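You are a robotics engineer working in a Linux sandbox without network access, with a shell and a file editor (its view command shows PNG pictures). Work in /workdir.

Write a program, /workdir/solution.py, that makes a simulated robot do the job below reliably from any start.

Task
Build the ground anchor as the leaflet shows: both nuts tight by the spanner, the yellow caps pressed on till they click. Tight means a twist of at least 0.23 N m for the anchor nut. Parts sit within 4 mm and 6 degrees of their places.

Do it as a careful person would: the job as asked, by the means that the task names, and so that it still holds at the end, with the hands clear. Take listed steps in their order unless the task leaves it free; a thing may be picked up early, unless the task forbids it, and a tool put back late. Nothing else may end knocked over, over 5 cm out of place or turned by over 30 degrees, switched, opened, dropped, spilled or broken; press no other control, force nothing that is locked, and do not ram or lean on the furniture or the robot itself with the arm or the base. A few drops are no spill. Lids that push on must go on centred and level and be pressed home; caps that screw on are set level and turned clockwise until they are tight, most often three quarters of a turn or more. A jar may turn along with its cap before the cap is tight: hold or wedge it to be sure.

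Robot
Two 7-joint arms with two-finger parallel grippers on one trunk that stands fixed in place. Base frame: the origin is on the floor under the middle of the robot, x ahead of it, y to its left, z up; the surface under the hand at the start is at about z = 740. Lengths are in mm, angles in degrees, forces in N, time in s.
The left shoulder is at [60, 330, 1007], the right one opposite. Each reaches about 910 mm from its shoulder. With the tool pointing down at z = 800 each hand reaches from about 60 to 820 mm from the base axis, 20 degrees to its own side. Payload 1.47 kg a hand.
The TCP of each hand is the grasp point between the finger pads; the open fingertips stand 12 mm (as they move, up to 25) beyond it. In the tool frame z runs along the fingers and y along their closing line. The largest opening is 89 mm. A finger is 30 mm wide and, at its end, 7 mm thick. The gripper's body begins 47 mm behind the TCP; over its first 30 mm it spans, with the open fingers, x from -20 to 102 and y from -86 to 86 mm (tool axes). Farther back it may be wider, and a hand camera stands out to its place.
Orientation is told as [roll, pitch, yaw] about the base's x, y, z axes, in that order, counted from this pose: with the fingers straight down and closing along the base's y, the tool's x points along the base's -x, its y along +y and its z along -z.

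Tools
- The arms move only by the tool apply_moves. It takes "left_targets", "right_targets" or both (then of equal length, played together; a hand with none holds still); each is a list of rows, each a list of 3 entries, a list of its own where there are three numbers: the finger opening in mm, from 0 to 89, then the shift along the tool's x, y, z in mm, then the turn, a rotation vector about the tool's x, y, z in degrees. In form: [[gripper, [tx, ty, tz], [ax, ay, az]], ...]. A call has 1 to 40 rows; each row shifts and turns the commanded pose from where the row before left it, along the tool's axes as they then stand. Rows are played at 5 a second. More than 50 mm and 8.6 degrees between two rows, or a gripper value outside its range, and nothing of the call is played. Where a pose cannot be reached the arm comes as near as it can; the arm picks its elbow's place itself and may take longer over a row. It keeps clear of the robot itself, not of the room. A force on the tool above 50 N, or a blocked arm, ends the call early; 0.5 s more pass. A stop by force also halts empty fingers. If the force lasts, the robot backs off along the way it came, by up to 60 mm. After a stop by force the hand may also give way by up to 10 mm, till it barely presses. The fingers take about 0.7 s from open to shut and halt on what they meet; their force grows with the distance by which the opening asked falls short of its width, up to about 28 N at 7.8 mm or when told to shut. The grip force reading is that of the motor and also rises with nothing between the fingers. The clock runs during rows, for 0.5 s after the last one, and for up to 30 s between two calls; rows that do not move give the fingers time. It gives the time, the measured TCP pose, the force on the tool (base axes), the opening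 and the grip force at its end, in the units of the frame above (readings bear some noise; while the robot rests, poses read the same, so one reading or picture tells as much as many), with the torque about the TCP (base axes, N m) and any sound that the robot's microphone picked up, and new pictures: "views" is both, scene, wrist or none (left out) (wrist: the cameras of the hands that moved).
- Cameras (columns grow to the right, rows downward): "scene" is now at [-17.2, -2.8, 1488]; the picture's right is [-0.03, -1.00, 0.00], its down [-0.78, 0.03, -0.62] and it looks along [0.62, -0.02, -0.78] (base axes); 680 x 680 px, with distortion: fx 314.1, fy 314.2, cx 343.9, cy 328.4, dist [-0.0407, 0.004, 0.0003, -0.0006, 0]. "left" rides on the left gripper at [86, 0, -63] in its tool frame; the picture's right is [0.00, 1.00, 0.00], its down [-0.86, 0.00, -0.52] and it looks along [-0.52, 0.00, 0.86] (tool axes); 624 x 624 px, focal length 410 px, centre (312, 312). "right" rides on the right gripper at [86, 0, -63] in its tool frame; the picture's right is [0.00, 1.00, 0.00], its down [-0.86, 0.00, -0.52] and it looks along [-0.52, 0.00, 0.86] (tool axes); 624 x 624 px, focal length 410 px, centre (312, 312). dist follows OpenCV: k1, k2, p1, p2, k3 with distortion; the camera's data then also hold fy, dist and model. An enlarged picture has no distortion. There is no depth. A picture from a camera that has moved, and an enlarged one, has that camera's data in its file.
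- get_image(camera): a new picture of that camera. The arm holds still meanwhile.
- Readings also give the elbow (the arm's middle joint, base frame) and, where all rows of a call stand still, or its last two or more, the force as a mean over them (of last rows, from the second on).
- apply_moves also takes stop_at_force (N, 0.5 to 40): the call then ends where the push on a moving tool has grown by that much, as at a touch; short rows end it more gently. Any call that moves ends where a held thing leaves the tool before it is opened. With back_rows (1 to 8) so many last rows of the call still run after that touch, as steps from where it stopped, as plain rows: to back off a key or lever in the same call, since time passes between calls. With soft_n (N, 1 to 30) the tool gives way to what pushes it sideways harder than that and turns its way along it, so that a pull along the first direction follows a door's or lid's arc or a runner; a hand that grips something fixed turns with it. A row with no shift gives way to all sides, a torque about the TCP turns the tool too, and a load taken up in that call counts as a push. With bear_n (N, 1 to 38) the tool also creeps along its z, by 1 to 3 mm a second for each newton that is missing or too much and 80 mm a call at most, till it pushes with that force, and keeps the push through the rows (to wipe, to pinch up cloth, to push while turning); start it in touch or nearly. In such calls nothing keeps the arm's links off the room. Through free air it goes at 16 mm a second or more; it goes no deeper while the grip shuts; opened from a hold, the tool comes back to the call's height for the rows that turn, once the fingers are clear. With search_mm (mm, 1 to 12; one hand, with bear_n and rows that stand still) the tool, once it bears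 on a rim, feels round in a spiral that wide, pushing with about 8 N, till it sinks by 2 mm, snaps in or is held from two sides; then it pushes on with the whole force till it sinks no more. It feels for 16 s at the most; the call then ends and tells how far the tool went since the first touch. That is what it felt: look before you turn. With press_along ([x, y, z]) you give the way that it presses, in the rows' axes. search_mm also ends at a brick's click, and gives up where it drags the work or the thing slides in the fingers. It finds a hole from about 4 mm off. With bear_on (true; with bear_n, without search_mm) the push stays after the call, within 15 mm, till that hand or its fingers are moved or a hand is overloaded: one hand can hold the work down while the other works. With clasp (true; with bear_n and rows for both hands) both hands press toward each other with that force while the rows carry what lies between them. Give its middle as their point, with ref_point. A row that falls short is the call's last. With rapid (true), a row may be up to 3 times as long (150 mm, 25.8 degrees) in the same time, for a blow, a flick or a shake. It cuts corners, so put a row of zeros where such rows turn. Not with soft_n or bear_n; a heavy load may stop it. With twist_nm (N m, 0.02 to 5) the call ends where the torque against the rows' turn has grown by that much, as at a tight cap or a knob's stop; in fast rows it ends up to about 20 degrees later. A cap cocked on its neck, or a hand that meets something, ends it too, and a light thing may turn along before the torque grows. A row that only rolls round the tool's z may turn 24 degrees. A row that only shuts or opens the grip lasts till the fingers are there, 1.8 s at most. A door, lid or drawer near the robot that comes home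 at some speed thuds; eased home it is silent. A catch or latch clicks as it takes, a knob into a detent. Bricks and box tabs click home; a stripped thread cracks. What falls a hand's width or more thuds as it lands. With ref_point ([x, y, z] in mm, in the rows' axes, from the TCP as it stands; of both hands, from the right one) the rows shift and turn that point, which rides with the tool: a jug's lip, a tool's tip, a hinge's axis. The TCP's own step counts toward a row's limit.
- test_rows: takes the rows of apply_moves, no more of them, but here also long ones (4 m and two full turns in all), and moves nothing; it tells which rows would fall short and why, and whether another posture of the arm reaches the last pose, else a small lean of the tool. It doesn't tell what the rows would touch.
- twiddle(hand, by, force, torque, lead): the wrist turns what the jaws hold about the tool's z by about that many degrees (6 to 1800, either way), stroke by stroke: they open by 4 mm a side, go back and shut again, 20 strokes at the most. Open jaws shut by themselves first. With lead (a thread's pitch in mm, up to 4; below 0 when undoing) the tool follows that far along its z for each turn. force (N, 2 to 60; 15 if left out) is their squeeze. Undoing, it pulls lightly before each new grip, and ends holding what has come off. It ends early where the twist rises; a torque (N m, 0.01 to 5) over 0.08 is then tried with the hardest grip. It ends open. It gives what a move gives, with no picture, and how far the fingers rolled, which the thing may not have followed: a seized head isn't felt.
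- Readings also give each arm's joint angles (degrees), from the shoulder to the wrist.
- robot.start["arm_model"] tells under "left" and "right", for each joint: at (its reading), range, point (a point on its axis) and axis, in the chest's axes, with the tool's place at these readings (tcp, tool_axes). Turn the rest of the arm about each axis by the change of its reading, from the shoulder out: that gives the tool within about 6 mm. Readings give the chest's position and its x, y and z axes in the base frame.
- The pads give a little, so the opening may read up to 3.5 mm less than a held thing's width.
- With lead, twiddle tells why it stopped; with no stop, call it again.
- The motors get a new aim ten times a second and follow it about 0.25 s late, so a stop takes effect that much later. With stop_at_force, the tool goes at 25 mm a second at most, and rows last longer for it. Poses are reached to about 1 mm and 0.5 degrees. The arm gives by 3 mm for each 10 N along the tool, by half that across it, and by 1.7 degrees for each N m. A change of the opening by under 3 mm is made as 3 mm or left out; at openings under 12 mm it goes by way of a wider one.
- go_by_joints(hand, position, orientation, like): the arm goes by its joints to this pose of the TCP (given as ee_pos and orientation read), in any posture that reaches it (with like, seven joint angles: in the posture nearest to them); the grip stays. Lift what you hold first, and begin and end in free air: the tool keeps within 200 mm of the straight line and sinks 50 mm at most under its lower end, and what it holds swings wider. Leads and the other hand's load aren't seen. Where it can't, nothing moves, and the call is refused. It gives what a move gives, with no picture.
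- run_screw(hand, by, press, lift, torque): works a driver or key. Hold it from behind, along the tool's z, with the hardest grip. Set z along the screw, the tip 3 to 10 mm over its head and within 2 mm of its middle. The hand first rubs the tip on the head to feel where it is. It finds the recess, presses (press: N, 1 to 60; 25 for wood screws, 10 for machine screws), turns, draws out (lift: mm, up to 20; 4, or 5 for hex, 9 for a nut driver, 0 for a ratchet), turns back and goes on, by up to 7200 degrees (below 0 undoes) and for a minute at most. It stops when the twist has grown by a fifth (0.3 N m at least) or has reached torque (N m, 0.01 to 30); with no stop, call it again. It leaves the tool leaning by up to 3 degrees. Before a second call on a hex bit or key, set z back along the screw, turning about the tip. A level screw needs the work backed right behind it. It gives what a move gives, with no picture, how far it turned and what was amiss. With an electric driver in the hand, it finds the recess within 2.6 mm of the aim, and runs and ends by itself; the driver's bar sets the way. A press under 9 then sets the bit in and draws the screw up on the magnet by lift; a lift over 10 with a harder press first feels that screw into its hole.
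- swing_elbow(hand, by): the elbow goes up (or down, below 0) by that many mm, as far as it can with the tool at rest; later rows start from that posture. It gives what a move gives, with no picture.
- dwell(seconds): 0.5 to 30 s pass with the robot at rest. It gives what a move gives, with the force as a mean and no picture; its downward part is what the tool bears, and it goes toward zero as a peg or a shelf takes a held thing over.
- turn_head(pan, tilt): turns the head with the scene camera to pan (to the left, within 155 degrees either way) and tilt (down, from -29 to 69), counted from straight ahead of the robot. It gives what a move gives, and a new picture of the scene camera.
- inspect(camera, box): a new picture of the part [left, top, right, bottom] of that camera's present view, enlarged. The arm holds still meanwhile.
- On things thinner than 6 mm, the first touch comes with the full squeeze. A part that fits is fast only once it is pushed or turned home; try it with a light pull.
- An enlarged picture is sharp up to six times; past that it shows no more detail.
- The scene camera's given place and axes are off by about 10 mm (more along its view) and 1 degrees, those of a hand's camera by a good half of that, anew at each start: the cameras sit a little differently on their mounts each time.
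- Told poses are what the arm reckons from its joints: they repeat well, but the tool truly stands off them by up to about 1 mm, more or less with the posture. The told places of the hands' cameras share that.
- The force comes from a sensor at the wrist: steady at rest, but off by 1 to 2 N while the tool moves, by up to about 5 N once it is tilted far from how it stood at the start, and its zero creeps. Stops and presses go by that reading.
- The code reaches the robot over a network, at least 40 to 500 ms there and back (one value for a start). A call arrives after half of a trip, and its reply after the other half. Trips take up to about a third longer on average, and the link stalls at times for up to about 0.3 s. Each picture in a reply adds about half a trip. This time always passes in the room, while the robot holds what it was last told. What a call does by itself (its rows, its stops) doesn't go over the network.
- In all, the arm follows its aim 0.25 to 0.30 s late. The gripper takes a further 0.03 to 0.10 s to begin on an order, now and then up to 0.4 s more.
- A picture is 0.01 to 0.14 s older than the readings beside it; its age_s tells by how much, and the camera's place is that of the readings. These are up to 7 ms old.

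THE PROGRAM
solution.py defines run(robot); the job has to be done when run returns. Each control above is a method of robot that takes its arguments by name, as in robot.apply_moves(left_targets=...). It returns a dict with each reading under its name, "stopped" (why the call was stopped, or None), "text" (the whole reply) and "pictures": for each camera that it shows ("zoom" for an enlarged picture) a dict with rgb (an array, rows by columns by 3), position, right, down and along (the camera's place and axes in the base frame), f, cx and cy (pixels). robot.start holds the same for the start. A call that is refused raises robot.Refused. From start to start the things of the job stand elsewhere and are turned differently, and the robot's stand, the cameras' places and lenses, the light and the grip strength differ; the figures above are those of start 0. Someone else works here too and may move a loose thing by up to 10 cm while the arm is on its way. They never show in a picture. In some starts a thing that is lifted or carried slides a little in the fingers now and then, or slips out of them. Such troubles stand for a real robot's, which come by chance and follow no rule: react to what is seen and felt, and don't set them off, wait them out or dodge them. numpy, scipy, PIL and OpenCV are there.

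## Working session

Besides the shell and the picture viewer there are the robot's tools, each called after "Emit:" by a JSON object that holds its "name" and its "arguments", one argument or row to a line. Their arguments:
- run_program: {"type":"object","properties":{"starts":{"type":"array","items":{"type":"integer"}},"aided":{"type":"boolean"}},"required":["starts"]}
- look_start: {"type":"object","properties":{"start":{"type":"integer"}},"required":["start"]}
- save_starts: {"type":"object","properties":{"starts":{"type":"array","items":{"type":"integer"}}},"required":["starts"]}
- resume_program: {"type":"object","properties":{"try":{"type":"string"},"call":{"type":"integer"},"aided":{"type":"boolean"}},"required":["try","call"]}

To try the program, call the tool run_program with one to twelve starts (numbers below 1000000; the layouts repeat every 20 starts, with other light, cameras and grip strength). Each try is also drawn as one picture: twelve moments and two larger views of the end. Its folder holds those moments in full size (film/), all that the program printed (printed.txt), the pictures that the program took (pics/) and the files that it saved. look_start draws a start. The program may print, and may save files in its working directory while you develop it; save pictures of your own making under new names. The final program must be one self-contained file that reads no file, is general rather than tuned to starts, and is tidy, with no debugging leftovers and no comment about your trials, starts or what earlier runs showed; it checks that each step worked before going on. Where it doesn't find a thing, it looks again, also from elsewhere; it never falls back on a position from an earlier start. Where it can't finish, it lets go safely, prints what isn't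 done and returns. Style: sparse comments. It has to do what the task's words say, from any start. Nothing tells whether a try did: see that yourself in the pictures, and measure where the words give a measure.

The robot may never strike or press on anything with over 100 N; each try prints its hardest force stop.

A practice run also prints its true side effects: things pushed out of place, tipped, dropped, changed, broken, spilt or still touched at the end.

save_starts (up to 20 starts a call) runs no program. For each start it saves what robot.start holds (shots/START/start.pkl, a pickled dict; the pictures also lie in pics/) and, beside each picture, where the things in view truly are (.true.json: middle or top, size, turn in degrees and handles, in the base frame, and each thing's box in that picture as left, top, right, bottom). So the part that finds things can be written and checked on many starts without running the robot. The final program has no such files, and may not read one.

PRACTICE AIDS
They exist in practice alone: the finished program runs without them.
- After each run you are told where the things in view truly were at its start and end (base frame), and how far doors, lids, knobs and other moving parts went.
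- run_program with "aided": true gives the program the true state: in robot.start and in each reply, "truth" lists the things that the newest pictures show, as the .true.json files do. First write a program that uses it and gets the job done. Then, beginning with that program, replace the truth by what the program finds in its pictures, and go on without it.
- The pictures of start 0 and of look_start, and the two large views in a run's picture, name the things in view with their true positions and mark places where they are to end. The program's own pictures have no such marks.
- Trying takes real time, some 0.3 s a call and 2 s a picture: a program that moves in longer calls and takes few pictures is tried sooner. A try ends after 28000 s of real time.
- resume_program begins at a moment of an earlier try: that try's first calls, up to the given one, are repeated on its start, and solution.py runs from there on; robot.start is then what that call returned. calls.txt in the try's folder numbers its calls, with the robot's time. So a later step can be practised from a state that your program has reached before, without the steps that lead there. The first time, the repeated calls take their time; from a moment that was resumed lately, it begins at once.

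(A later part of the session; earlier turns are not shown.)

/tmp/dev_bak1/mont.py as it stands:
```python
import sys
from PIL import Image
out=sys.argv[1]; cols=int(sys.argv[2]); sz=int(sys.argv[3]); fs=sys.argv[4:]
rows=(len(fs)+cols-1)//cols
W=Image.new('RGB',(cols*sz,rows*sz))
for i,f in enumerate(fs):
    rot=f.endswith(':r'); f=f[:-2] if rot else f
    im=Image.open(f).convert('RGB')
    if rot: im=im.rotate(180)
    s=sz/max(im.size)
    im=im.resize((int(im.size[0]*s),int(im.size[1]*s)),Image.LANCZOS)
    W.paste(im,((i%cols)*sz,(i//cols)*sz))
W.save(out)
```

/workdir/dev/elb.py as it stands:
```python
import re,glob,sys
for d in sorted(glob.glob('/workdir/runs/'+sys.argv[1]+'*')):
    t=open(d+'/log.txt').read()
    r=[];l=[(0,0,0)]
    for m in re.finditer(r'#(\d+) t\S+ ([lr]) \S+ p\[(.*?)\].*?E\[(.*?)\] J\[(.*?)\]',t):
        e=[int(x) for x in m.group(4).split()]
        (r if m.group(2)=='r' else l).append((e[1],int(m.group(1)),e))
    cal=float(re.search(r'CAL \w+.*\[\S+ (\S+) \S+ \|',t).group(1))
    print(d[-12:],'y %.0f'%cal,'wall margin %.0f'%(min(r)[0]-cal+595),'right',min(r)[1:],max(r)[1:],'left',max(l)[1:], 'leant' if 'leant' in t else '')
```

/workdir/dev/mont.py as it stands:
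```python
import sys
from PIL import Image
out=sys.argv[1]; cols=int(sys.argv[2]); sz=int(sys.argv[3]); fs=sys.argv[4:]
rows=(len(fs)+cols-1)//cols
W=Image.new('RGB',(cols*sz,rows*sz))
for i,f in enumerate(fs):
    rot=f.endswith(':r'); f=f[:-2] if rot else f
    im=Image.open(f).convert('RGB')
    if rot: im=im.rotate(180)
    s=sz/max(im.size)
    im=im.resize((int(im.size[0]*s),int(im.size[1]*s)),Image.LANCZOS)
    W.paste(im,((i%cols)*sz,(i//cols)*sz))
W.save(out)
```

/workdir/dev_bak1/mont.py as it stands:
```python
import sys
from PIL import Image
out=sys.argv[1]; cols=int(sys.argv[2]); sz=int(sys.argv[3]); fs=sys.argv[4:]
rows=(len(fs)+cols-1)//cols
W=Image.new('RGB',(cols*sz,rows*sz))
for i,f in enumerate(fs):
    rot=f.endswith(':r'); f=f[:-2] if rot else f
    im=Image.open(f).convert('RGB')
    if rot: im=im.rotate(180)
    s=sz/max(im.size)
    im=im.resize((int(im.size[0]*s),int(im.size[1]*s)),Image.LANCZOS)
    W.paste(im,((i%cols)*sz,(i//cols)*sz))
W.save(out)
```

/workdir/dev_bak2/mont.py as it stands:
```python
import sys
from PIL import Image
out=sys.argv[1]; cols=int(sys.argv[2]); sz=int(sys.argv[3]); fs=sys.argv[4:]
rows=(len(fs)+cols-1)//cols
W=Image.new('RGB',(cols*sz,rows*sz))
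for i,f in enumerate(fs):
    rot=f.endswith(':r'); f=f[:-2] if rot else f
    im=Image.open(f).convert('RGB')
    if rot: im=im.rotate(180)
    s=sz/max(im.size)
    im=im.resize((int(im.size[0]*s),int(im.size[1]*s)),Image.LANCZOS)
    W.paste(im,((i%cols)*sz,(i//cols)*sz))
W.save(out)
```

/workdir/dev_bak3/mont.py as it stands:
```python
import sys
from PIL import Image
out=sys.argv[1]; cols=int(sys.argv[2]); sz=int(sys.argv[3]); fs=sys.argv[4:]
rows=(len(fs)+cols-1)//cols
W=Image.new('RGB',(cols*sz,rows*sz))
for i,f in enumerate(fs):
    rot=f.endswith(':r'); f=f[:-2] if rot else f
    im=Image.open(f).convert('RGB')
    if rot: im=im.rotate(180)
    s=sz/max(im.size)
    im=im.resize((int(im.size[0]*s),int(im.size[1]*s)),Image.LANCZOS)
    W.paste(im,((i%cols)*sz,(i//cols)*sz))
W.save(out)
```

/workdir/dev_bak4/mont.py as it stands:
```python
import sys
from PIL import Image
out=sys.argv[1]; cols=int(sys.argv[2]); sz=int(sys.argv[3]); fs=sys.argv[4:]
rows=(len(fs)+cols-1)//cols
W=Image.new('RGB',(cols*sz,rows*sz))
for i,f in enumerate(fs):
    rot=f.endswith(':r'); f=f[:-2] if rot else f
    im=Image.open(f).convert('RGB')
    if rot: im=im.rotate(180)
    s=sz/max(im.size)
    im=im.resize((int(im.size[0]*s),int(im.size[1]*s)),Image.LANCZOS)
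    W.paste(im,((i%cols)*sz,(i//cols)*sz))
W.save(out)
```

Emit:
{"name": "run_program", "arguments": {
  "starts": [60,62,64,65,68,70,72,74,75,76,79,42]
}}

```text
start 60: the program ran to its end; ended at 1554 s after 571 calls; force stops 0; side effects: none; picture: runs/034_start60/film.png
truly, at the start (base frame, mm): anchor ring middle [471.0, 238.0, 763.0], turned 157.0 degrees; ring clamp middle [335.0, 220.0, 758.0], turned -158.0 degrees; thick washer middle [480.0, -95.0, 760.0], turned -90.0 degrees; thick washer middle [480.0, -165.0, 760.0], turned -90.0 degrees; anchor nut middle [410.0, -95.0, 761.0], turned -90.0 degrees; nut cap middle [327.0, -89.0, 759.0], turned -117.0 degrees; anchor nut middle [410.0, -165.0, 761.0], turned -90.0 degrees; nut cap middle [348.0, -148.0, 759.0], turned -13.0 degrees; anchor slab middle [412.0, 70.0, 789.0], turned -90.0 degrees; ground anchor board middle [390.0, 70.0, 752.0], turned -90.0 degrees; fitting spanner middle [280.0, 39.0, 764.0], turned -90.0 degrees; anchor leaflet middle [677.0, 176.0, 873.0], turned -85.0 degrees
truly, at the end (base frame, mm): anchor ring middle [394.0, 70.0, 799.0], turned -91.0 degrees; ring clamp middle [436.0, 72.0, 805.0], turned -90.0 degrees; thick washer middle [445.0, 93.0, 813.0], turned 122.0 degrees; thick washer middle [445.0, 49.0, 813.0], turned -168.0 degrees; anchor nut middle [445.0, 49.0, 819.0], turned 73.0 degrees; nut cap middle [445.0, 49.0, 824.0], turned -4.0 degrees; anchor nut middle [446.0, 93.0, 819.0], turned -162.0 degrees; nut cap middle [446.0, 93.0, 824.0], turned 44.0 degrees
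END left 0 t 1553.9 real 1767 cpu 118

start 62: the program ran to its end; ended at 1122 s after 445 calls; force stops 0; side effects: none; picture: runs/034_start62/film.png
truly, at the start (base frame, mm): anchor ring middle [457.0, 196.0, 763.0], turned -162.0 degrees; ring clamp middle [355.0, 230.0, 758.0], turned -90.0 degrees; thick washer middle [480.0, -145.0, 760.0], turned -90.0 degrees; thick washer middle [480.0, -215.0, 760.0], turned -90.0 degrees; anchor nut middle [410.0, -145.0, 761.0], turned -90.0 degrees; nut cap middle [340.0, -145.0, 759.0], turned -90.0 degrees; anchor nut middle [410.0, -215.0, 761.0], turned -90.0 degrees; nut cap middle [340.0, -215.0, 759.0], turned -90.0 degrees; anchor slab middle [412.0, 20.0, 789.0], turned -90.0 degrees; ground anchor board middle [390.0, 20.0, 752.0], turned -90.0 degrees; fitting spanner middle [280.0, -11.0, 764.0], turned -90.0 degrees; anchor leaflet middle [712.0, 26.0, 873.0], turned -98.0 degrees
truly, at the end (base frame, mm): anchor ring middle [395.0, 20.0, 799.0], turned -90.0 degrees; ring clamp middle [436.0, 21.0, 805.0], turned -90.0 degrees; thick washer middle [445.0, 42.0, 813.0], turned -162.0 degrees; thick washer middle [445.0, -1.0, 813.0], turned 119.0 degrees; anchor nut middle [446.0, -1.0, 819.0], turned -165.0 degrees; nut cap middle [446.0, -1.0, 824.0], turned -46.0 degrees; anchor nut middle [446.0, 43.0, 819.0], turned 78.0 degrees; nut cap middle [446.0, 43.0, 824.0], turned -39.0 degrees
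END left 0 t 1121.5 real 1268 cpu 64

start 64: the program ran to its end; ended at 1225 s after 503 calls; force stops 0; side effects: none; picture: runs/034_start64/film.png
truly, at the start (base frame, mm): anchor ring middle [464.0, 280.0, 765.0], turned -90.0 degrees; ring clamp middle [366.0, 264.0, 758.0], turned 131.0 degrees; thick washer middle [480.0, -95.0, 760.0], turned -90.0 degrees; thick washer middle [480.0, -165.0, 760.0], turned -90.0 degrees; anchor nut middle [410.0, -95.0, 761.0], turned -90.0 degrees; nut cap middle [355.0, -65.0, 759.0], turned -151.0 degrees; anchor nut middle [410.0, -165.0, 761.0], turned -90.0 degrees; nut cap middle [366.0, -166.0, 759.0], turned 46.0 degrees; anchor slab middle [412.0, 70.0, 789.0], turned -90.0 degrees; ground anchor board middle [390.0, 70.0, 752.0], turned -90.0 degrees; fitting spanner middle [280.0, 39.0, 764.0], turned -90.0 degrees; anchor leaflet middle [696.0, 137.0, 873.0], turned -100.0 degrees
truly, at the end (base frame, mm): anchor ring middle [394.0, 71.0, 799.0], turned -91.0 degrees; ring clamp middle [436.0, 72.0, 805.0], turned -90.0 degrees; thick washer middle [445.0, 93.0, 813.0], turned -157.0 degrees; thick washer middle [446.0, 49.0, 813.0], turned -170.0 degrees; anchor nut middle [445.0, 49.0, 819.0], turned 75.0 degrees; nut cap middle [445.0, 93.0, 824.0], turned -106.0 degrees; anchor nut middle [445.0, 93.0, 819.0], turned -161.0 degrees; nut cap middle [445.0, 49.0, 824.0], turned 161.0 degrees
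END left 0 t 1225.0 real 1378 cpu 77

start 65: the program ran to its end; ended at 1206 s after 505 calls; force stops 0; side effects: none; picture: runs/034_start65/film.png
truly, at the start (base frame, mm): anchor ring middle [514.0, 230.0, 765.0], turned -90.0 degrees; ring clamp middle [405.0, 230.0, 758.0], turned -90.0 degrees; thick washer middle [530.0, -145.0, 760.0], turned -90.0 degrees; thick washer middle [530.0, -215.0, 760.0], turned -90.0 degrees; anchor nut middle [460.0, -145.0, 761.0], turned -90.0 degrees; nut cap middle [373.0, -171.0, 759.0], turned 171.0 degrees; anchor nut middle [460.0, -215.0, 761.0], turned -90.0 degrees; nut cap middle [390.0, -215.0, 759.0], turned -90.0 degrees; anchor slab middle [462.0, 20.0, 789.0], turned -90.0 degrees; fitting spanner middle [330.0, -11.0, 764.0], turned -90.0 degrees; ground anchor board middle [440.0, 20.0, 752.0], turned -90.0 degrees
truly, at the end (base frame, mm): anchor ring middle [444.0, 21.0, 799.0], turned -91.0 degrees; ring clamp middle [486.0, 20.0, 805.0], turned -90.0 degrees; thick washer middle [496.0, 42.0, 813.0], turned -165.0 degrees; thick washer middle [495.0, -1.0, 813.0], turned -24.0 degrees; anchor nut middle [496.0, 43.0, 819.0], turned 80.0 degrees; nut cap middle [496.0, 43.0, 824.0], turned -174.0 degrees; anchor nut middle [496.0, -1.0, 819.0], turned -166.0 degrees; nut cap middle [496.0, -1.0, 824.0], turned 1.0 degrees
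END left 0 t 1206.3 real 1365 cpu 83

start 68: the program ran to its end; ended at 1439 s after 572 calls; force stops 1, the hardest at 50 N; side effects: none; picture: runs/034_start68/film.png
truly, at the start (base frame, mm): anchor ring middle [484.0, 230.0, 765.0], turned 51.0 degrees; ring clamp middle [346.0, 175.0, 758.0], turned -146.0 degrees; thick washer middle [480.0, -145.0, 760.0], turned -90.0 degrees; thick washer middle [480.0, -215.0, 760.0], turned -90.0 degrees; anchor nut middle [410.0, -145.0, 761.0], turned -90.0 degrees; nut cap middle [341.0, -124.0, 759.0], turned 113.0 degrees; anchor nut middle [410.0, -215.0, 761.0], turned -90.0 degrees; nut cap middle [340.0, -215.0, 759.0], turned -90.0 degrees; anchor slab middle [413.0, 20.0, 789.0], turned -90.0 degrees; ground anchor board middle [390.0, 20.0, 752.0], turned -90.0 degrees; fitting spanner middle [280.0, -11.0, 764.0], turned -90.0 degrees; anchor leaflet middle [696.0, -36.0, 873.0], turned -90.0 degrees
truly, at the end (base frame, mm): anchor ring middle [395.0, 19.0, 799.0], turned -90.0 degrees; ring clamp middle [437.0, 21.0, 805.0], turned -90.0 degrees; thick washer middle [446.0, 42.0, 813.0], turned -166.0 degrees; thick washer middle [445.0, -2.0, 813.0], turned 156.0 degrees; anchor nut middle [446.0, 42.0, 819.0], turned -165.0 degrees; nut cap middle [446.0, 42.0, 824.0], turned 173.0 degrees; anchor nut middle [445.0, -2.0, 819.0], turned 12.0 degrees; nut cap middle [445.0, -2.0, 824.0], turned -106.0 degrees
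END left 0 t 1438.5 real 1538 cpu 113

start 70: the program ran to its end; ended at 1553 s after 547 calls; force stops 0; side effects: none; picture: runs/034_start70/film.png
truly, at the start (base frame, mm): anchor ring middle [453.0, 195.0, 763.0], turned -83.0 degrees; ring clamp middle [353.0, 156.0, 758.0], turned 178.0 degrees; thick washer middle [480.0, -145.0, 760.0], turned -90.0 degrees; thick washer middle [480.0, -215.0, 760.0], turned -90.0 degrees; anchor nut middle [410.0, -145.0, 761.0], turned -90.0 degrees; nut cap middle [331.0, -167.0, 759.0], turned 32.0 degrees; anchor nut middle [410.0, -215.0, 761.0], turned -90.0 degrees; nut cap middle [340.0, -215.0, 759.0], turned -90.0 degrees; anchor slab middle [413.0, 20.0, 789.0], turned -90.0 degrees; ground anchor board middle [390.0, 20.0, 752.0], turned -90.0 degrees; fitting spanner middle [280.0, -11.0, 764.0], turned -90.0 degrees; anchor leaflet middle [706.0, 72.0, 873.0], turned -89.0 degrees
truly, at the end (base frame, mm): anchor ring middle [394.0, 21.0, 799.0], turned -90.0 degrees; ring clamp middle [437.0, 20.0, 805.0], turned -90.0 degrees; thick washer middle [446.0, 43.0, 813.0], turned -164.0 degrees; thick washer middle [445.0, -2.0, 813.0], turned 158.0 degrees; anchor nut middle [446.0, 42.0, 819.0], turned -102.0 degrees; nut cap middle [446.0, 42.0, 824.0], turned 93.0 degrees; anchor nut middle [446.0, -2.0, 819.0], turned -166.0 degrees; nut cap middle [446.0, -2.0, 824.0], turned 21.0 degrees
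END left 0 t 1552.5 real 1631 cpu 110

start 72: the program ran to its end; ended at 1268 s after 515 calls; force stops 0; side effects: none; picture: runs/034_start72/film.png
truly, at the start (base frame, mm): anchor ring middle [561.0, 233.0, 765.0], turned -17.0 degrees; ring clamp middle [438.0, 173.0, 758.0], turned 73.0 degrees; thick washer middle [580.0, -145.0, 760.0], turned -90.0 degrees; thick washer middle [580.0, -215.0, 760.0], turned -90.0 degrees; anchor nut middle [510.0, -145.0, 761.0], turned -90.0 degrees; nut cap middle [440.0, -145.0, 759.0], turned -90.0 degrees; anchor nut middle [510.0, -215.0, 761.0], turned -90.0 degrees; nut cap middle [440.0, -215.0, 759.0], turned -90.0 degrees; fitting spanner middle [380.0, -11.0, 764.0], turned -90.0 degrees; anchor slab middle [512.0, 20.0, 789.0], turned -90.0 degrees; ground anchor board middle [490.0, 20.0, 752.0], turned -90.0 degrees
truly, at the end (base frame, mm): anchor ring middle [494.0, 21.0, 799.0], turned -90.0 degrees; ring clamp middle [536.0, 20.0, 805.0], turned -90.0 degrees; thick washer middle [546.0, 43.0, 813.0], turned -167.0 degrees; thick washer middle [546.0, -1.0, 813.0], turned 140.0 degrees; anchor nut middle [546.0, 43.0, 819.0], turned -105.0 degrees; nut cap middle [546.0, 43.0, 824.0], turned -65.0 degrees; anchor nut middle [546.0, -1.0, 819.0], turned 133.0 degrees; nut cap middle [546.0, -1.0, 824.0], turned -13.0 degrees
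END left 0 t 1268.4 real 1451 cpu 89

start 74: the program ran to its end; ended at 1617 s after 605 calls; force stops 0; side effects: none; picture: runs/034_start74/film.png
truly, at the start (base frame, mm): anchor ring middle [488.0, 255.0, 761.0], turned -173.0 degrees; ring clamp middle [345.0, 254.0, 758.0], turned 76.0 degrees; thick washer middle [480.0, -95.0, 760.0], turned -90.0 degrees; thick washer middle [480.0, -165.0, 760.0], turned -90.0 degrees; anchor nut middle [410.0, -95.0, 761.0], turned -90.0 degrees; nut cap middle [345.0, -62.0, 759.0], turned 118.0 degrees; anchor nut middle [410.0, -165.0, 761.0], turned -90.0 degrees; nut cap middle [364.0, -174.0, 759.0], turned 150.0 degrees; anchor slab middle [413.0, 70.0, 789.0], turned -90.0 degrees; ground anchor board middle [390.0, 70.0, 752.0], turned -90.0 degrees; fitting spanner middle [280.0, 39.0, 764.0], turned -90.0 degrees; anchor leaflet middle [698.0, 116.0, 873.0], turned -99.0 degrees
truly, at the end (base frame, mm): anchor ring middle [394.0, 71.0, 799.0], turned -90.0 degrees; ring clamp middle [436.0, 71.0, 805.0], turned -90.0 degrees; thick washer middle [446.0, 93.0, 813.0], turned -167.0 degrees; thick washer middle [445.0, 49.0, 813.0], turned -127.0 degrees; anchor nut middle [445.0, 49.0, 819.0], turned 17.0 degrees; nut cap middle [445.0, 93.0, 824.0], turned 138.0 degrees; anchor nut middle [445.0, 93.0, 819.0], turned -42.0 degrees; nut cap middle [445.0, 49.0, 824.0], turned 21.0 degrees
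the right nut run down: the nut slipped out of the fingers
the left nut tightened: the spanner slipped out of the fingers
END left 0 t 1616.9 real 1665 cpu 112

start 75: the program ran to its end; ended at 3832 s after 1408 calls; force stops 0; side effects: none; picture: runs/034_start75/film.png
truly, at the start (base frame, mm): anchor ring middle [569.0, 139.0, 765.0], turned 54.0 degrees; ring clamp middle [442.0, 68.0, 758.0], turned 99.0 degrees; thick washer middle [580.0, -245.0, 760.0], turned -90.0 degrees; thick washer middle [580.0, -315.0, 760.0], turned -90.0 degrees; anchor nut middle [510.0, -245.0, 761.0], turned -90.0 degrees; nut cap middle [422.0, -233.0, 759.0], turned 95.0 degrees; anchor nut middle [510.0, -315.0, 761.0], turned -90.0 degrees; nut cap middle [440.0, -315.0, 759.0], turned -90.0 degrees; fitting spanner middle [380.0, -111.0, 764.0], turned -90.0 degrees; anchor slab middle [513.0, -80.0, 789.0], turned -90.0 degrees; ground anchor board middle [490.0, -80.0, 752.0], turned -90.0 degrees
truly, at the end (base frame, mm): anchor ring middle [494.0, -80.0, 799.0], turned -91.0 degrees; ring clamp middle [536.0, -79.0, 805.0], turned -90.0 degrees; thick washer middle [546.0, -58.0, 813.0], turned -161.0 degrees; thick washer middle [546.0, -102.0, 813.0], turned -133.0 degrees; anchor nut middle [545.0, -58.0, 819.0], turned -103.0 degrees; nut cap middle [545.0, -58.0, 824.0], turned 60.0 degrees; nut cap middle [545.0, -102.0, 824.0], turned -24.0 degrees
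END left 0 t 3831.8 real 3269 cpu 523

start 76: the program ran to its end; ended at 1563 s after 616 calls; force stops 0; side effects: none; picture: runs/034_start76/film.png
truly, at the start (base frame, mm): anchor ring middle [564.0, 180.0, 765.0], turned -90.0 degrees; ring clamp middle [455.0, 180.0, 758.0], turned -90.0 degrees; thick washer middle [580.0, -195.0, 760.0], turned -90.0 degrees; thick washer middle [580.0, -265.0, 760.0], turned -90.0 degrees; anchor nut middle [510.0, -195.0, 761.0], turned -90.0 degrees; nut cap middle [440.0, -195.0, 759.0], turned -90.0 degrees; anchor nut middle [510.0, -265.0, 761.0], turned -90.0 degrees; nut cap middle [456.0, -256.0, 759.0], turned -52.0 degrees; anchor slab middle [513.0, -30.0, 789.0], turned -90.0 degrees; ground anchor board middle [490.0, -30.0, 752.0], turned -90.0 degrees; fitting spanner middle [380.0, -61.0, 764.0], turned -90.0 degrees; anchor leaflet middle [790.0, -95.0, 873.0], turned -86.0 degrees
truly, at the end (base frame, mm): anchor ring middle [494.0, -30.0, 799.0], turned -91.0 degrees; ring clamp middle [536.0, -30.0, 805.0], turned -90.0 degrees; thick washer middle [545.0, -7.0, 813.0], turned 50.0 degrees; thick washer middle [545.0, -51.0, 813.0], turned -168.0 degrees; anchor nut middle [545.0, -51.0, 819.0], turned -108.0 degrees; nut cap middle [545.0, -51.0, 824.0], turned -24.0 degrees; anchor nut middle [545.0, -7.0, 819.0], turned -44.0 degrees; nut cap middle [545.0, -7.0, 824.0], turned -17.0 degrees
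the right nut run down: the nut slipped out of the fingers
the spanner put back: the spanner slipped out of the fingers
END left 0 t 1563.2 real 1681 cpu 130

start 79: the program ran to its end; ended at 4167 s after 1460 calls; force stops 0; side effects: none; picture: runs/034_start79/film.png
truly, at the start (base frame, mm): anchor ring middle [564.0, 230.0, 765.0], turned -90.0 degrees; ring clamp middle [460.0, 251.0, 758.0], turned 129.0 degrees; thick washer middle [580.0, -145.0, 760.0], turned -90.0 degrees; thick washer middle [580.0, -215.0, 760.0], turned -90.0 degrees; anchor nut middle [510.0, -145.0, 761.0], turned -90.0 degrees; nut cap middle [440.0, -145.0, 759.0], turned -90.0 degrees; anchor nut middle [510.0, -215.0, 761.0], turned -90.0 degrees; nut cap middle [472.0, -224.0, 759.0], turned -95.0 degrees; anchor slab middle [512.0, 20.0, 789.0], turned -90.0 degrees; ground anchor board middle [490.0, 20.0, 752.0], turned -90.0 degrees; fitting spanner middle [380.0, -11.0, 764.0], turned -90.0 degrees; anchor leaflet middle [773.0, -38.0, 873.0], turned -85.0 degrees
truly, at the end (base frame, mm): anchor ring middle [494.0, 19.0, 799.0], turned -90.0 degrees; ring clamp middle [536.0, 20.0, 805.0], turned -90.0 degrees; thick washer middle [683.0, -161.0, 752.0], turned 81.0 degrees; thick washer middle [545.0, 42.0, 813.0], turned -165.0 degrees; anchor nut middle [510.0, -145.0, 761.0], turned -90.0 degrees; nut cap middle [440.0, -145.0, 759.0], turned -90.0 degrees; anchor nut middle [510.0, -215.0, 761.0], turned -90.0 degrees; nut cap middle [472.0, -224.0, 759.0], turned -95.0 degrees
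the right washer put on: no washer could be picked up
the right washer put on: no washer could be picked up
the right washer put on: no washer could be picked up
the right washer put on: no washer could be picked up
the right washer put on: no washer could be picked up
the right washer put on: no washer could be picked up
not done: the right washer put on
not done: the left nut run down
not done: the right nut run down
not done: the left nut tightened
not done: the right nut tightened
not done: the spanner put back
not done: the left cap pressed on
not done: the right cap pressed on
END left 8 t 4166.7 real 2968 cpu 625

start 42: the program ran to its end; ended at 1371 s after 535 calls; force stops 0; side effects: none; picture: runs/034_start42/film.png
truly, at the start (base frame, mm): anchor ring middle [457.0, 196.0, 763.0], turned -162.0 degrees; ring clamp middle [355.0, 230.0, 758.0], turned -90.0 degrees; thick washer middle [480.0, -145.0, 760.0], turned -90.0 degrees; thick washer middle [480.0, -215.0, 760.0], turned -90.0 degrees; anchor nut middle [410.0, -145.0, 761.0], turned -90.0 degrees; nut cap middle [340.0, -145.0, 759.0], turned -90.0 degrees; anchor nut middle [410.0, -215.0, 761.0], turned -90.0 degrees; nut cap middle [340.0, -215.0, 759.0], turned -90.0 degrees; anchor slab middle [413.0, 20.0, 789.0], turned -90.0 degrees; ground anchor board middle [390.0, 20.0, 752.0], turned -90.0 degrees; fitting spanner middle [280.0, -11.0, 764.0], turned -90.0 degrees; anchor leaflet middle [712.0, 26.0, 873.0], turned -98.0 degrees
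truly, at the end (base frame, mm): anchor ring middle [394.0, 18.0, 799.0], turned -89.0 degrees; ring clamp middle [436.0, 20.0, 805.0], turned -90.0 degrees; thick washer middle [445.0, 42.0, 813.0], turned -113.0 degrees; thick washer middle [445.0, -1.0, 813.0], turned -174.0 degrees; anchor nut middle [446.0, -1.0, 819.0], turned 76.0 degrees; nut cap middle [446.0, 43.0, 824.0], turned -51.0 degrees; anchor nut middle [446.0, 43.0, 819.0], turned -165.0 degrees; nut cap middle [446.0, -1.0, 824.0], turned 7.0 degrees
END left 0 t 1370.5 real 1527 cpu 93
```

```bash
cd /workdir; python3 dev/elb.py 034 | cut -c1-110; cd runs/034_start68; grep -B6 -A3 "passed its limit" log.txt | sed -E 's/ E\[[^]]*\] J\[[^]]*\]//' | cut -c1-260; cd ../034_start75; grep -E "STEP|MAKES|^the |^!" log.txt | cut -c1-170
```

```text
/034_start42 y 20 wall margin 146 right (325, [-73, -429, 1254]) (199, [-131, -204, 1198]) left (23, [18, 471,
/034_start60 y 70 wall margin 63 right (460, [229, -462, 1214]) (462, [-57, -66, 1079]) left (106, [-81, 496, 
/034_start62 y 20 wall margin 110 right (229, [-35, -465, 1255]) (224, [-135, -198, 1189]) left (23, [15, 479,
/034_start64 y 70 wall margin 104 right (203, [-26, -421, 1277]) (270, [166, -183, 1243]) left (410, [-55, 574
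/034_start65 y 20 wall margin 189 right (504, [-83, -386, 1262]) (267, [182, -192, 1240]) left (23, [57, 440, 
/034_start68 y 20 wall margin 115 right (291, [-35, -460, 1257]) (513, [-87, -143, 1187]) left (113, [7, 499, 
/034_start70 y 20 wall margin 153 right (191, [17, -422, 1287]) (187, [157, -206, 1260]) left (454, [-60, 560,
/034_start72 y 20 wall margin 143 right (514, [-85, -432, 1246]) (169, [218, -189, 1216]) left (114, [-7, 415,
/034_start74 y 70 wall margin 57 right (494, [11, -468, 1266]) (176, [165, -180, 1242]) left (118, [-18, 516, 
/034_start75 y -80 wall margin 187 right (1099, [265, -488, 1154]) (1012, [-20, -130, 1213]) left (1241, [-87,
/034_start76 y -30 wall margin 168 right (517, [286, -457, 1154]) (189, [231, -204, 1215]) left (115, [41, 463
/034_start79 y 20 wall margin 91 right (1156, [212, -484, 1211]) (649, [238, -136, 1145]) left (57, [11, 356, 
  #116 t241.0 l go_by p[341.4 230.4 1012.1] o[0.2 21.8 99.7] F[-0.7 -0.5 0.1] T[0.06 -0.09 0.04] w88.9/0.1
  HUNT v37 [-75, 208, -27] 125 0.82 [-75, 206, -34] t1 ; 0.57 [9, 79, 24] t38
  #118 t249.6 l apply p[336.3 225.9 807.2] o[0.1 0.2 89.9] F[-0.3 -0.5 0.5] T[0.06 -0.05 0.0] w54.7/0.0
    v41 clamp [345.91 226.78 764.19 | -0.1 0.0 y-0.1] sup 1.00 col True tool [1.07 -9.66 -42.99 | -0.1 -0.2 y-89.9]
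  #120 t250.8 l apply p[336.9 227.4 794.9] o[0.1 0.2 89.9] F[-0.5 -0.2 -0.1] T[0.02 -0.08 0.0] w54.7/0.0
  #121 t252.4 l apply p[336.1 226.7 780.6] o[0.1 0.2 89.9] F[-0.7 -0.3 0.1] T[0.04 -0.1 0.01] w54.7/0.1
  #122 t253.5 l apply p[337.2 226.8 780.9] o[0.2 0.2 89.8] F[-2.6 1.7 3.4] T[-0.21 -0.15 -0.05] w46.4/25.9 stops so far: 1, the hardest at 50 N stopped in row 2 (left hand): the force on the tool passed its limit at 50 N (the readings are from after the stop)
  #123 t254.5 l apply p[337.3 227.1 795.0] o[0.1 0.2 89.8] F[-0.2 0.0 -3.0] T[0.01 -0.04 -0.01] w46.4/26.5 stops so far: 1, the hardest at 50 N
  #124 t257.6 l apply p[436.7 78.5 872.2] o[0.1 0.3 89.8] F[-0.4 -0.1 -2.8] T[0.0 -0.05 0.0] w46.4/26.3 stops so far: 1, the hardest at 50 N
    v42 studs [445.36 19.82 825.71 | 0.0 0.0 y0.0] sup 0.98 col True tool [-58.41 -8.92 -46.77 | -0.1 -0.3 y-89.8]
! plan [0, 3, 5, 6, 9]
STEP 0.0 the ring laid in its groove call 23 t 41.4 real 31 cpu 4
! dropped ring [-0. 86. 89.]
the ring laid in its groove: the ring slipped out (forced)
STEP 0.1 the ring laid in its groove call 33 t 64.2 real 51 cpu 4
  MAKESHIFT ring [-20.49 38.82 8.46 | -6.9 -3.7 y-90.2] t8 w 13.5 tool [-21.10 107.13 21.21 | -13.2 -3.6 y-0.4] pitch -0 call 51
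STEP 1.0 the clamp put on call 87 t 190.1 real 179 cpu 22
STEP 2.0 the left washer put on call 127 t 268.9 real 245 cpu 27
STEP 3.0 the right washer put on call 145 t 297.4 real 273 cpu 28
! dropped washer [ 30. -65.  89.]
the right washer put on: the washer slipped out (forced)
STEP 3.1 the right washer put on call 155 t 315.0 real 291 cpu 28
STEP 4.0 the left nut run down call 190 t 388.0 real 352 cpu 34
STEP 5.0 the right nut run down call 216 t 566.7 real 636 cpu 35
! dropped nut [ 20. -22.  88.]
the right nut run down: the nut slipped out (forced)
STEP 5.1 the right nut run down call 226 t 584.4 real 652 cpu 35
  MAKESHIFT nut [41.42 184.94 -34.04 | 77.5 0.8 y-135.8] t77 w 17.0 tool [39.83 176.11 -14.12 | 7.7 -2.0 y85.1] pitch 70 call 445
  MAKESHIFT nut [38.10 229.06 -34.16 | 80.4 -0.7 y-10.6] t80 w 17.0 tool [37.13 223.63 -13.84 | 7.0 -2.7 y90.0] pitch 70 call 466
  MAKESHIFT nut [68.59 -235.23 -33.40 | 0.0 -0.0 y-45.6] t0 w 17.0 tool [68.43 -235.27 -16.21 | 0.1 -0.4 y74.2] pitch -0 call 789
  MAKESHIFT nut [68.70 -235.15 -33.60 | -0.0 0.0 y123.4] t0 w 17.0 tool [69.02 -235.72 -16.26 | 0.4 0.0 y-54.9] pitch 0 call 865
  MAKESHIFT nut [70.50 -418.78 -44.38 | -10.3 -86.3 y19.5] t87 w 17.0 tool [65.45 -415.36 -22.64 | -14.5 -5.9 y19.4] pitch 70 call 1085
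STEP 6.0 the left nut tightened call 1133 t 236.5 real 2726 cpu 462
! dropped spanner [-56.  17.  88.]
the left nut tightened: the spanner slipped out (forced)
STEP 6.1 the left nut tightened call 1143 t 3277.1 real 2745 cpu 466
  MAKESHIFT spanner [-13.74 3.69 29.22 | -4.6 -26.1 y157.6] t154 w 13.5 tool [-69.54 24.10 27.34 | 11.3 18.6 y158.7] pitch 70 call 1154
STEP 7.0 the right nut tightened call 1207 t 3421.8 real 2886 cpu 487
STEP 8.0 the spanner put back call 1231 t 3450.9 real 2931 cpu 488
STEP 9.0 the left cap pressed on call 1242 t 3253.9 real 2946 cpu 488
! dropped cap [34.  3. 88.]
the left cap pressed on: the cap slipped out (forced)
STEP 9.1 the left cap pressed on call 1252 t 3492.7 real 2957 cpu 488
  MAKESHIFT cap [-24.08 -11.24 2.31 | 0.6 0.9 y37.5] t179 w 26.0 tool [-12.69 -8.66 32.20 | -6.6 25.9 y-173.4] pitch 61 call 1268
  MAKESHIFT cap [-86.22 -145.14 -39.75 | 2.6 1.3 y135.6] t177 w 26.0 tool [-91.78 -138.53 -13.16 | -12.7 -10.6 y-51.2] pitch 68 call 1290
  MAKESHIFT cap [-120.35 -192.87 -28.74 | -68.5 -56.4 y30.3] t89 w 26.0 tool [-120.64 -189.43 -9.95 | -18.3 -7.3 y-44.4] pitch 70 call 1313
STEP 10.0 the right cap pressed on call 1367 t 3758.2 real 3195 cpu 518
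```

```bash
cd /workdir/runs/034_start79; grep -E "STEP|MAKES|^the |^!|HUNT" log.txt | cut -c1-150 | sed -n 1,48p
```

```text
! plan [0, 2, 4, 8, 9]
STEP 0.0 the ring laid in its groove call 22 t 42.0 real 34 cpu 4
! dropped ring [-41.  27.  88.]
the ring laid in its groove: the ring slipped out (forced)
STEP 0.1 the ring laid in its groove call 33 t 64.0 real 52 cpu 4
  HUNT v17 [-9, 27, -27] 125 0.82 [2, 80, 4] t169
  MAKESHIFT ring [34.42 78.31 3.91 | -11.1 -0.1 y-2.4] t11 w 13.5 tool [-32.03 84.55 23.96 | -9.9 -7.1 y88.4] pitch -1 call 49
  HUNT v22 [-104, 155, -27] 125 0.84 [-108, 154, -35] t180
STEP 1.0 the clamp put on call 85 t 190.0 real 167 cpu 23
STEP 2.0 the left washer put on call 125 t 276.1 real 245 cpu 28
! dropped washer [ 31. -16.  88.]
the left washer put on: the washer slipped out (forced)
STEP 2.1 the left washer put on call 135 t 297.3 real 263 cpu 28
  HUNT v52 [30, -15, -27] 125 0.64 [160, 101, -40] t74 ; 0.62 [149, 107, -41] t71 ; 0.61 [51, -19, 15] t93
  HUNT v56 [149, 107, -41] 28 0.63 [163, 85, -36] t76 ; 0.62 [161, 136, -31] t89 ; 0.61 [158, 103, -42] t74
  HUNT v60 [51, -19, 15] 28 0.67 [51, -21, 24] t91 ; 0.66 [51, -9, 25] t90 ; 0.66 [51, -2, 11] t89
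  MAKESHIFT washer [52.25 -21.34 23.86 | -0.2 89.4 y79.8] t89 w 26.0 tool [61.44 -21.24 43.39 | -0.8 7.5 y178.7] pitch 70 call 170
  HUNT v65 [51, -21, -27] 125 0.65 [159, 108, -34] t103 ; 0.63 [157, 97, -32] t104 ; 0.62 [29, -59, 8] t115
  HUNT v69 [29, -59, 8] 28 0.63 [29, -59, 15] t74 ; 0.63 [35, -41, 11] t80 ; 0.63 [-5, -59, 15] t74
  HUNT v73 [-38, -59, 9] 28 0.58 [-43, -62, 5] t99 ; 0.58 [-58, -35, 11] t94 ; 0.58 [-10, -59, 16] t75
  HUNT v77 [0, -205, -27] 125 0.81 [69, -235, -32] t3
STEP 3.0 the right washer put on call 226 t 537.1 real 444 cpu 58
  HUNT v86 [0, -205, -27] 125 0.57 [-1, -236, -29] t23 ; 0.57 [-72, -77, 0] t106 ; 0.57 [-1, -165, -29] t3
  HUNT v90 [60, 0, -27] 125 0.65 [190, -71, -31] t77 ; 0.64 [34, -56, 14] t119 ; 0.63 [162, 109, -42] t76
  HUNT v94 [34, -56, 14] 28 0.63 [32, -41, 10] t100 ; 0.62 [2, -18, 30] t98 ; 0.62 [2, -59, 16] t104
  HUNT v98 [-6, -58, 8] 28 0.61 [24, -59, 16] t76 ; 0.61 [0, -59, 15] t75 ; 0.61 [-15, -59, 16] t75
  HUNT v102 [-100, 0, -27] 125 0.61 [20, -38, 24] t107 ; 0.61 [25, -41, 15] t73 ; 0.60 [27, 27, 44] t35
  HUNT v106 [20, -38, 24] 28 0.62 [31, -42, 10] t75 ; 0.61 [-16, -57, 16] t109 ; 0.61 [-5, -58, 16] t109
  HUNT v110 [25, -41, 15] 28 0.61 [26, -41, 13] t105 ; 0.60 [1, -58, 16] t107 ; 0.59 [27, -37, 28] t74
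  HUNT v114 [60, -190, -27] 125 0.65 [182, -57, -37] t70 ; 0.62 [168, -64, -38] t59 ; 0.60 [167, -84, -42] t75
  HUNT v118 [-100, -190, -27] 125 0.65 [27, -74, 8] t140 ; 0.64 [-4, -67, 10] t77 ; 0.63 [-28, -67, 11] t103
  HUNT v122 [27, -74, 8] 28 0.63 [28, -60, 15] t79 ; 0.63 [-10, -60, 15] t78 ; 0.62 [4, -60, 15] t101
  HUNT v126 [-4, -67, 10] 28 0.61 [0, -59, 16] t78 ; 0.61 [25, -59, 16] t102 ; 0.61 [-10, -59, 16] t77
  HUNT v130 [-28, -67, 11] 28 0.59 [-3, -60, 16] t102 ; 0.59 [6, -62, 8] t78 ; 0.58 [-13, -60, 16] t102
  HUNT v134 [-38, -67, 10] 28 0.60 [-12, -60, 16] t78 ; 0.60 [-1, -60, 16] t77 ; 0.59 [-44, -63, 5] t83
  HUNT v138 [60, 130, -27] 125 0.68 [176, 142, -42] t85 ; 0.65 [162, 135, -35] t96 ; 0.65 [174, 134, -32] t96
  HUNT v142 [-100, 130, -27] 125 0.68 [-4, 6, 26] t140 ; 0.61 [14, 31, 42] t103 ; 0.60 [-46, 67, 12] t111
  HUNT v146 [-4, 6, 26] 28 0.64 [15, 40, 32] t92 ; 0.61 [25, 40, 31] t87 ; 0.58 [6, 37, 32] t89
  HUNT v150 [14, 31, 42] 28 0.72 [35, 22, 21] t2 ; 0.61 [32, 63, 14] t94 ; 0.61 [24, 63, 20] t94
  HUNT v154 [60, -360, -27] 125 0.64 [186, -229, -43] t129 ; 0.64 [186, -240, -41] t130 ; 0.63 [198, -263, -33] t75
  HUNT v158 [-100, -360, -27] 125 0.68 [-234, -238, -35] t90 ; 0.66 [-227, -241, -29] t90 ; 0.64 [-228, -238, -43] t90
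  HUNT v162 [-234, -238, -35] 28 0.58 [-224, -223, -36] t95 ; 0.57 [-223, -213, -37] t86 ; 0.56 [-223, -205, -42] t95
  HUNT v166 [-227, -241, -29] 28 0.53 [-222, -225, -42] t92 ; 0.52 [-243, -209, -31] t68 ; 0.52 [-242, -201, -39] t86
  HUNT v170 [-228, -238, -43] 28 0.55 [-223, -215, -36] t93 ; 0.55 [-222, -229, -43] t92 ; 0.55 [-222, -205, -42] t92
the right washer put on: no washer could be picked up
STEP 3.1 the right washer put on call 410 t 1077.4 real 827 cpu 142
  HUNT v178 [0, -205, -27] 125 0.58 [-1, -235, -29] t24 ; 0.56 [72, -83, 3] t65 ; 0.56 [42, -97, -28] t91
  HUNT v182 [60, 0, -27] 125 0.65 [31, 92, 3] t98 ; 0.64 [154, 81, -34] t75 ; 0.63 [18, -59, 8] t119
```

```bash
cd /workdir/runs/034_start75; a=$(grep -n "STEP 5.1" log.txt | cut -d: -f1); b=$(grep -n "STEP 6.0" log.txt | cut -d: -f1); sed -n ${a},${b}p log.txt | grep -E "MAKES|HUNT" | cut -c1-125 | awk '{print}' | head -120 | grep -v -E "HUNT v[0-9]+ \[[^]]*\] 28 0\.[0-6]" | head -60; grep -A14 "call 466" log.txt | sed -E 's/ E\[[^]]*\] J\[[^]]*\]//' | cut -c1-200
```

```text
  HUNT v81 [20, -22, -27] 125 0.66 [128, -147, -35] t71 ; 0.64 [129, -137, -35] t72 ; 0.63 [128, -154, -34] t71
  HUNT v101 [0, -205, -27] 125 0.72 [-123, -338, -33] t135 ; 0.71 [-123, -331, -33] t135 ; 0.69 [116, -326, -29] t130
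  HUNT v121 [60, 0, -27] 125 0.72 [185, 131, -38] t65 ; 0.71 [189, 131, -44] t62 ; 0.69 [184, -122, -41] t111
  HUNT v125 [-100, 0, -27] 125 0.73 [-209, 128, -46] t108 ; 0.69 [-209, 119, -45] t107 ; 0.67 [-207, 129, -38] t75
  HUNT v145 [60, -190, -27] 125 0.69 [182, -175, -40] t126 ; 0.69 [179, -75, -39] t57 ; 0.69 [181, -64, -43] t123
  HUNT v149 [-100, -190, -27] 125 0.65 [-204, -89, -45] t80 ; 0.63 [-213, -81, -44] t111 ; 0.63 [-213, -93, -44] t68
  HUNT v169 [60, 130, -27] 125 0.73 [29, 187, -33] t88 ; 0.73 [65, 187, -30] t88 ; 0.73 [80, 187, -36] t88
  HUNT v181 [80, 187, -36] 28 0.70 [41, 189, -35] t103 ; 0.67 [50, 189, -35] t78 ; 0.66 [44, 191, -27] t103
  MAKESHIFT nut [41.42 184.94 -34.04 | 77.5 0.8 y-135.8] t77 w 17.0 tool [39.83 176.11 -14.12 | 7.7 -2.0 y85.1] pitch 70 call
  HUNT v186 [41, 189, -27] 125 0.76 [41, 231, -31] t90 ; 0.74 [50, 231, -30] t90 ; 0.74 [62, 231, -30] t90
  MAKESHIFT nut [38.10 229.06 -34.16 | 80.4 -0.7 y-10.6] t80 w 17.0 tool [37.13 223.63 -13.84 | 7.0 -2.7 y90.0] pitch 70 call
  HUNT v195 [38, 233, -27] 125 0.71 [54, 189, -35] t108 ; 0.71 [33, 189, -34] t108 ; 0.71 [63, 189, -34] t108
  HUNT v215 [0, -205, -27] 125 0.71 [-122, -337, -33] t45 ; 0.71 [-121, -330, -31] t135 ; 0.70 [-127, -334, -37] t44
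  HUNT v235 [60, 0, -27] 125 0.69 [185, -106, -44] t113 ; 0.69 [186, 115, -39] t110 ; 0.68 [186, 108, -39] t111
  HUNT v239 [-100, 0, -27] 125 0.71 [-209, 138, -46] t66 ; 0.68 [-210, 125, -46] t72 ; 0.66 [-210, 115, -45] t74
  HUNT v259 [60, -190, -27] 125 0.70 [182, -69, -45] t58 ; 0.69 [178, -70, -39] t125 ; 0.68 [69, -235, -37] t1
  HUNT v263 [69, -235, -37] 28 0.72 [69, -235, -37] t0
  HUNT v268 [69, -235, -27] 125 0.73 [192, -197, -39] t128 ; 0.72 [187, -277, -39] t55 ; 0.71 [188, -284, -39] t56
  HUNT v272 [0, -205, -27] 125 0.74 [-123, -335, -33] t135 ; 0.68 [68, -165, -37] t176 ; 0.67 [-125, -320, -34] t66
  HUNT v280 [68, -165, -37] 28 0.72 [69, -165, -38] t178
  HUNT v285 [69, -165, -27] 125 0.70 [182, -167, -40] t125 ; 0.68 [68, -235, -38] t3 ; 0.68 [188, -199, -46] t55
  HUNT v289 [68, -235, -38] 28 0.72 [69, -235, -38] t1
  HUNT v294 [69, -235, -27] 125 0.73 [183, -274, -42] t123 ; 0.72 [182, -287, -40] t127 ; 0.71 [183, -117, -40] t54
  HUNT v298 [0, -205, -27] 125 0.72 [-122, -334, -33] t45 ; 0.70 [116, -326, -29] t53 ; 0.70 [-128, -335, -38] t136
  HUNT v318 [60, 0, -27] 125 0.72 [185, 127, -38] t115 ; 0.67 [189, 124, -44] t71 ; 0.66 [186, 95, -41] t110
  HUNT v322 [-100, 0, -27] 125 0.72 [-210, 123, -46] t71 ; 0.71 [-209, 131, -45] t73 ; 0.68 [-210, 115, -46] t71
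  HUNT v342 [60, -190, -27] 125 0.70 [183, -66, -45] t121 ; 0.69 [179, -65, -40] t57 ; 0.69 [68, -235, -37] t175
  HUNT v346 [68, -235, -37] 28 0.72 [69, -235, -37] t179
  MAKESHIFT nut [68.59 -235.23 -33.40 | 0.0 -0.0 y-45.6] t0 w 17.0 tool [68.43 -235.27 -16.21 | 0.1 -0.4 y74.2] pitch -0 call
  HUNT v351 [69, -235, -27] 125 0.75 [189, -290, -41] t57 ; 0.74 [184, -268, -43] t57 ; 0.73 [192, -198, -39] t52
  HUNT v355 [0, -205, -27] 125 0.71 [-122, -332, -33] t45 ; 0.71 [115, -326, -28] t53 ; 0.67 [-127, -332, -38] t43
  HUNT v371 [68, -165, -37] 28 0.71 [69, -165, -37] t1
  HUNT v376 [69, -165, -27] 125 0.70 [182, -175, -39] t125 ; 0.69 [173, -68, -30] t54 ; 0.68 [182, -167, -39] t125
  HUNT v380 [69, -235, -38] 28 0.74 [69, -235, -38] t177
  MAKESHIFT nut [68.70 -235.15 -33.60 | -0.0 0.0 y123.4] t0 w 17.0 tool [69.02 -235.72 -16.26 | 0.4 0.0 y-54.9] pitch 0 call 
  HUNT v385 [69, -235, -27] 125 0.72 [186, -301, -37] t124 ; 0.72 [187, -290, -39] t124 ; 0.72 [183, -275, -42] t57
  HUNT v389 [0, -205, -27] 125 0.71 [-123, -330, -33] t135 ; 0.69 [116, -323, -30] t52 ; 0.69 [118, -330, -38] t55
  HUNT v409 [60, 0, -27] 125 0.69 [185, -106, -43] t66 ; 0.68 [185, 125, -38] t66 ; 0.68 [185, -114, -45] t110
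  HUNT v413 [-100, 0, -27] 125 0.68 [-209, 124, -45] t72 ; 0.67 [-209, 109, -44] t105 ; 0.64 [-210, 100, -46] t108
  HUNT v433 [60, -190, -27] 125 0.71 [182, -67, -45] t58 ; 0.70 [175, -64, -35] t124 ; 0.70 [179, -70, -40] t124
  HUNT v437 [-100, -190, -27] 125 0.63 [-204, -94, -46] t100 ; 0.62 [-212, -82, -43] t78 ; 0.62 [-205, -87, -46] t70
  HUNT v457 [60, 130, -27] 125 0.75 [188, 179, -39] t112 ; 0.74 [189, 228, -43] t71 ; 0.73 [187, 205, -38] t110
  HUNT v465 [-100, 130, -27] 125 0.64 [22, 187, -31] t94 ; 0.63 [29, 187, -31] t95 ; 0.63 [-205, 260, -44] t117
  HUNT v485 [60, -360, -27] 125 0.77 [74, -419, -45] t93 ; 0.66 [68, -235, -38] t178 ; 0.66 [-54, -450, -46] t77
  MAKESHIFT nut [70.50 -418.78 -44.38 | -10.3 -86.3 y19.5] t87 w 17.0 tool [65.45 -415.36 -22.64 | -14.5 -5.9 y19.4] pitch 70
  HUNT v490 [-124, -271, -27] 125 0.90 [-125, -272, -38] t178 ; 0.65 [-64, -353, -38] t117 ; 0.64 [-64, -362, -37] t116
  MAKESHIFT nut [38.10 229.06 -34.16 | 80.4 -0.7 y-10.6] t80 w 17.0 tool [37.13 223.63 -13.84 | 7.0 -2.7 y90.0] pitch 70 call 466
  #467 t1261.6 r apply p[482.8 -290.4 1022.4] o[0.0 21.9 -90.1] F[-0.8 -0.9 0.8] T[0.05 -0.13 -0.04] w88.7/0.1
  #468 t1263.7 r go_by p[482.6 -290.5 1022.1] o[0.1 22.0 -90.0] F[-1.0 -1.0 0.9] T[0.08 -0.15 -0.05] w88.7/0.1
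  #470 t1270.8 r apply p[544.7 135.1 843.2] o[-2.7 -6.9 90.1] F[-0.9 -1.0 0.9] T[0.11 -0.15 -0.01] w26.8/0.1
  #471 t1274.8 r apply p[547.7 142.9 784.1] o[-2.7 -6.9 90.1] F[-0.8 -1.0 1.3] T[0.15 -0.15 -0.01] w26.8/0.1 stopped in row 17 (right hand): touch
  #472 t1277.0 r apply p[545.2 134.7 848.8] o[-2.7 -6.9 90.1] F[-0.9 -0.9 0.8] T[0.11 -0.13 -0.01] w26.8/0.1
  #473 t1279.2 r apply p[563.6 88.2 967.8] o[0.1 -0.2 104.7] F[-0.8 -1.0 0.9] T[0.14 -0.14 0.0] w88.7/0.0
  #475 t1283.8 r apply p[527.7 128.8 967.9] o[0.1 0.0 -135.3] F[-0.6 -1.0 1.1] T[0.13 -0.1 0.01] w88.7/0.0
  #477 t1288.1 r apply p[483.8 170.3 967.2] o[0.1 -0.1 -15.1] F[-0.9 -1.2 1.0] T[0.15 -0.15 0.0] w88.7/0.1
  #479 t1291.6 r apply p[549.3 143.3 1020.8] o[0.1 21.9 -75.2] F[-0.9 -1.0 1.0] T[0.07 -0.15 -0.06] w88.7/0.1
  HUNT v195 [38, 233, -27] 125 0.71 [54, 189, -35] t108 ; 0.71 [33, 189, -34] t108 ; 0.71 [63, 189, -34] t108
  #481 t1302.6 r apply p[565.8 94.3 870.9] o[-0.1 -0.1 100.9] F[-0.9 -1.0 1.0] T[0.13 -0.16 0.01] w88.7/0.0
  #483 t1307.1 r apply p[566.9 115.5 871.1] o[-0.1 0.0 -139.1] F[-0.9 -1.2 0.9] T[0.16 -0.15 -0.01] w88.7/0.1
  #485 t1311.6 r apply p[551.4 115.5 871.0] o[-0.2 -0.1 -18.9] F[-0.7 -1.2 1.0] T[0.16 -0.13 0.0] w88.7/0.0
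  #487 t1315.2 r apply p[571.0 86.9 912.4] o[-0.4 22.0 -79.4] F[-1.0 -1.2 0.8] T[0.1 -0.16 -0.06] w88.7/0.0
```

```bash
cd /workdir/runs/034_start75; python3 ../../dev/mont.py /tmp/m.png 3 440 o081.jpg o182.jpg o261.jpg o347.jpg o486.jpg ../034_start79/o115.jpg; ls o08* o18* o26* o34* o48* | tr '\n' ' '
```

```text
o080.jpg o082.jpg o084.jpg o086.jpg o088.jpg o180.jpg o182.jpg o184.jpg o187.jpg o189.jpg o260.jpg o262.jpg o264.jpg o266.jpg o267.jpg o269.jpg o341.jpg o343.jpg o345.jpg o347.jpg o349.jpg o480.jpg o482.jpg o484.jpg o486.jpg o488.jpg Traceback (most recent call last):
  File "/workdir/runs/034_start75/../../dev/mont.py", line 8, in <module>
    im=Image.open(f).convert('RGB')
       ~~~~~~~~~~^^^
    fp = builtins.open(filename, "rb")
FileNotFoundError: [Errno 2] No such file or directory: 'o081.jpg'
```

```bash
cd /workdir/runs/034_start75; python3 ../../dev/mont.py /tmp/m.png 3 440 o082.jpg o182.jpg o260.jpg o347.jpg o486.jpg ../034_start79/o115.jpg
```

```text
(no output)
```

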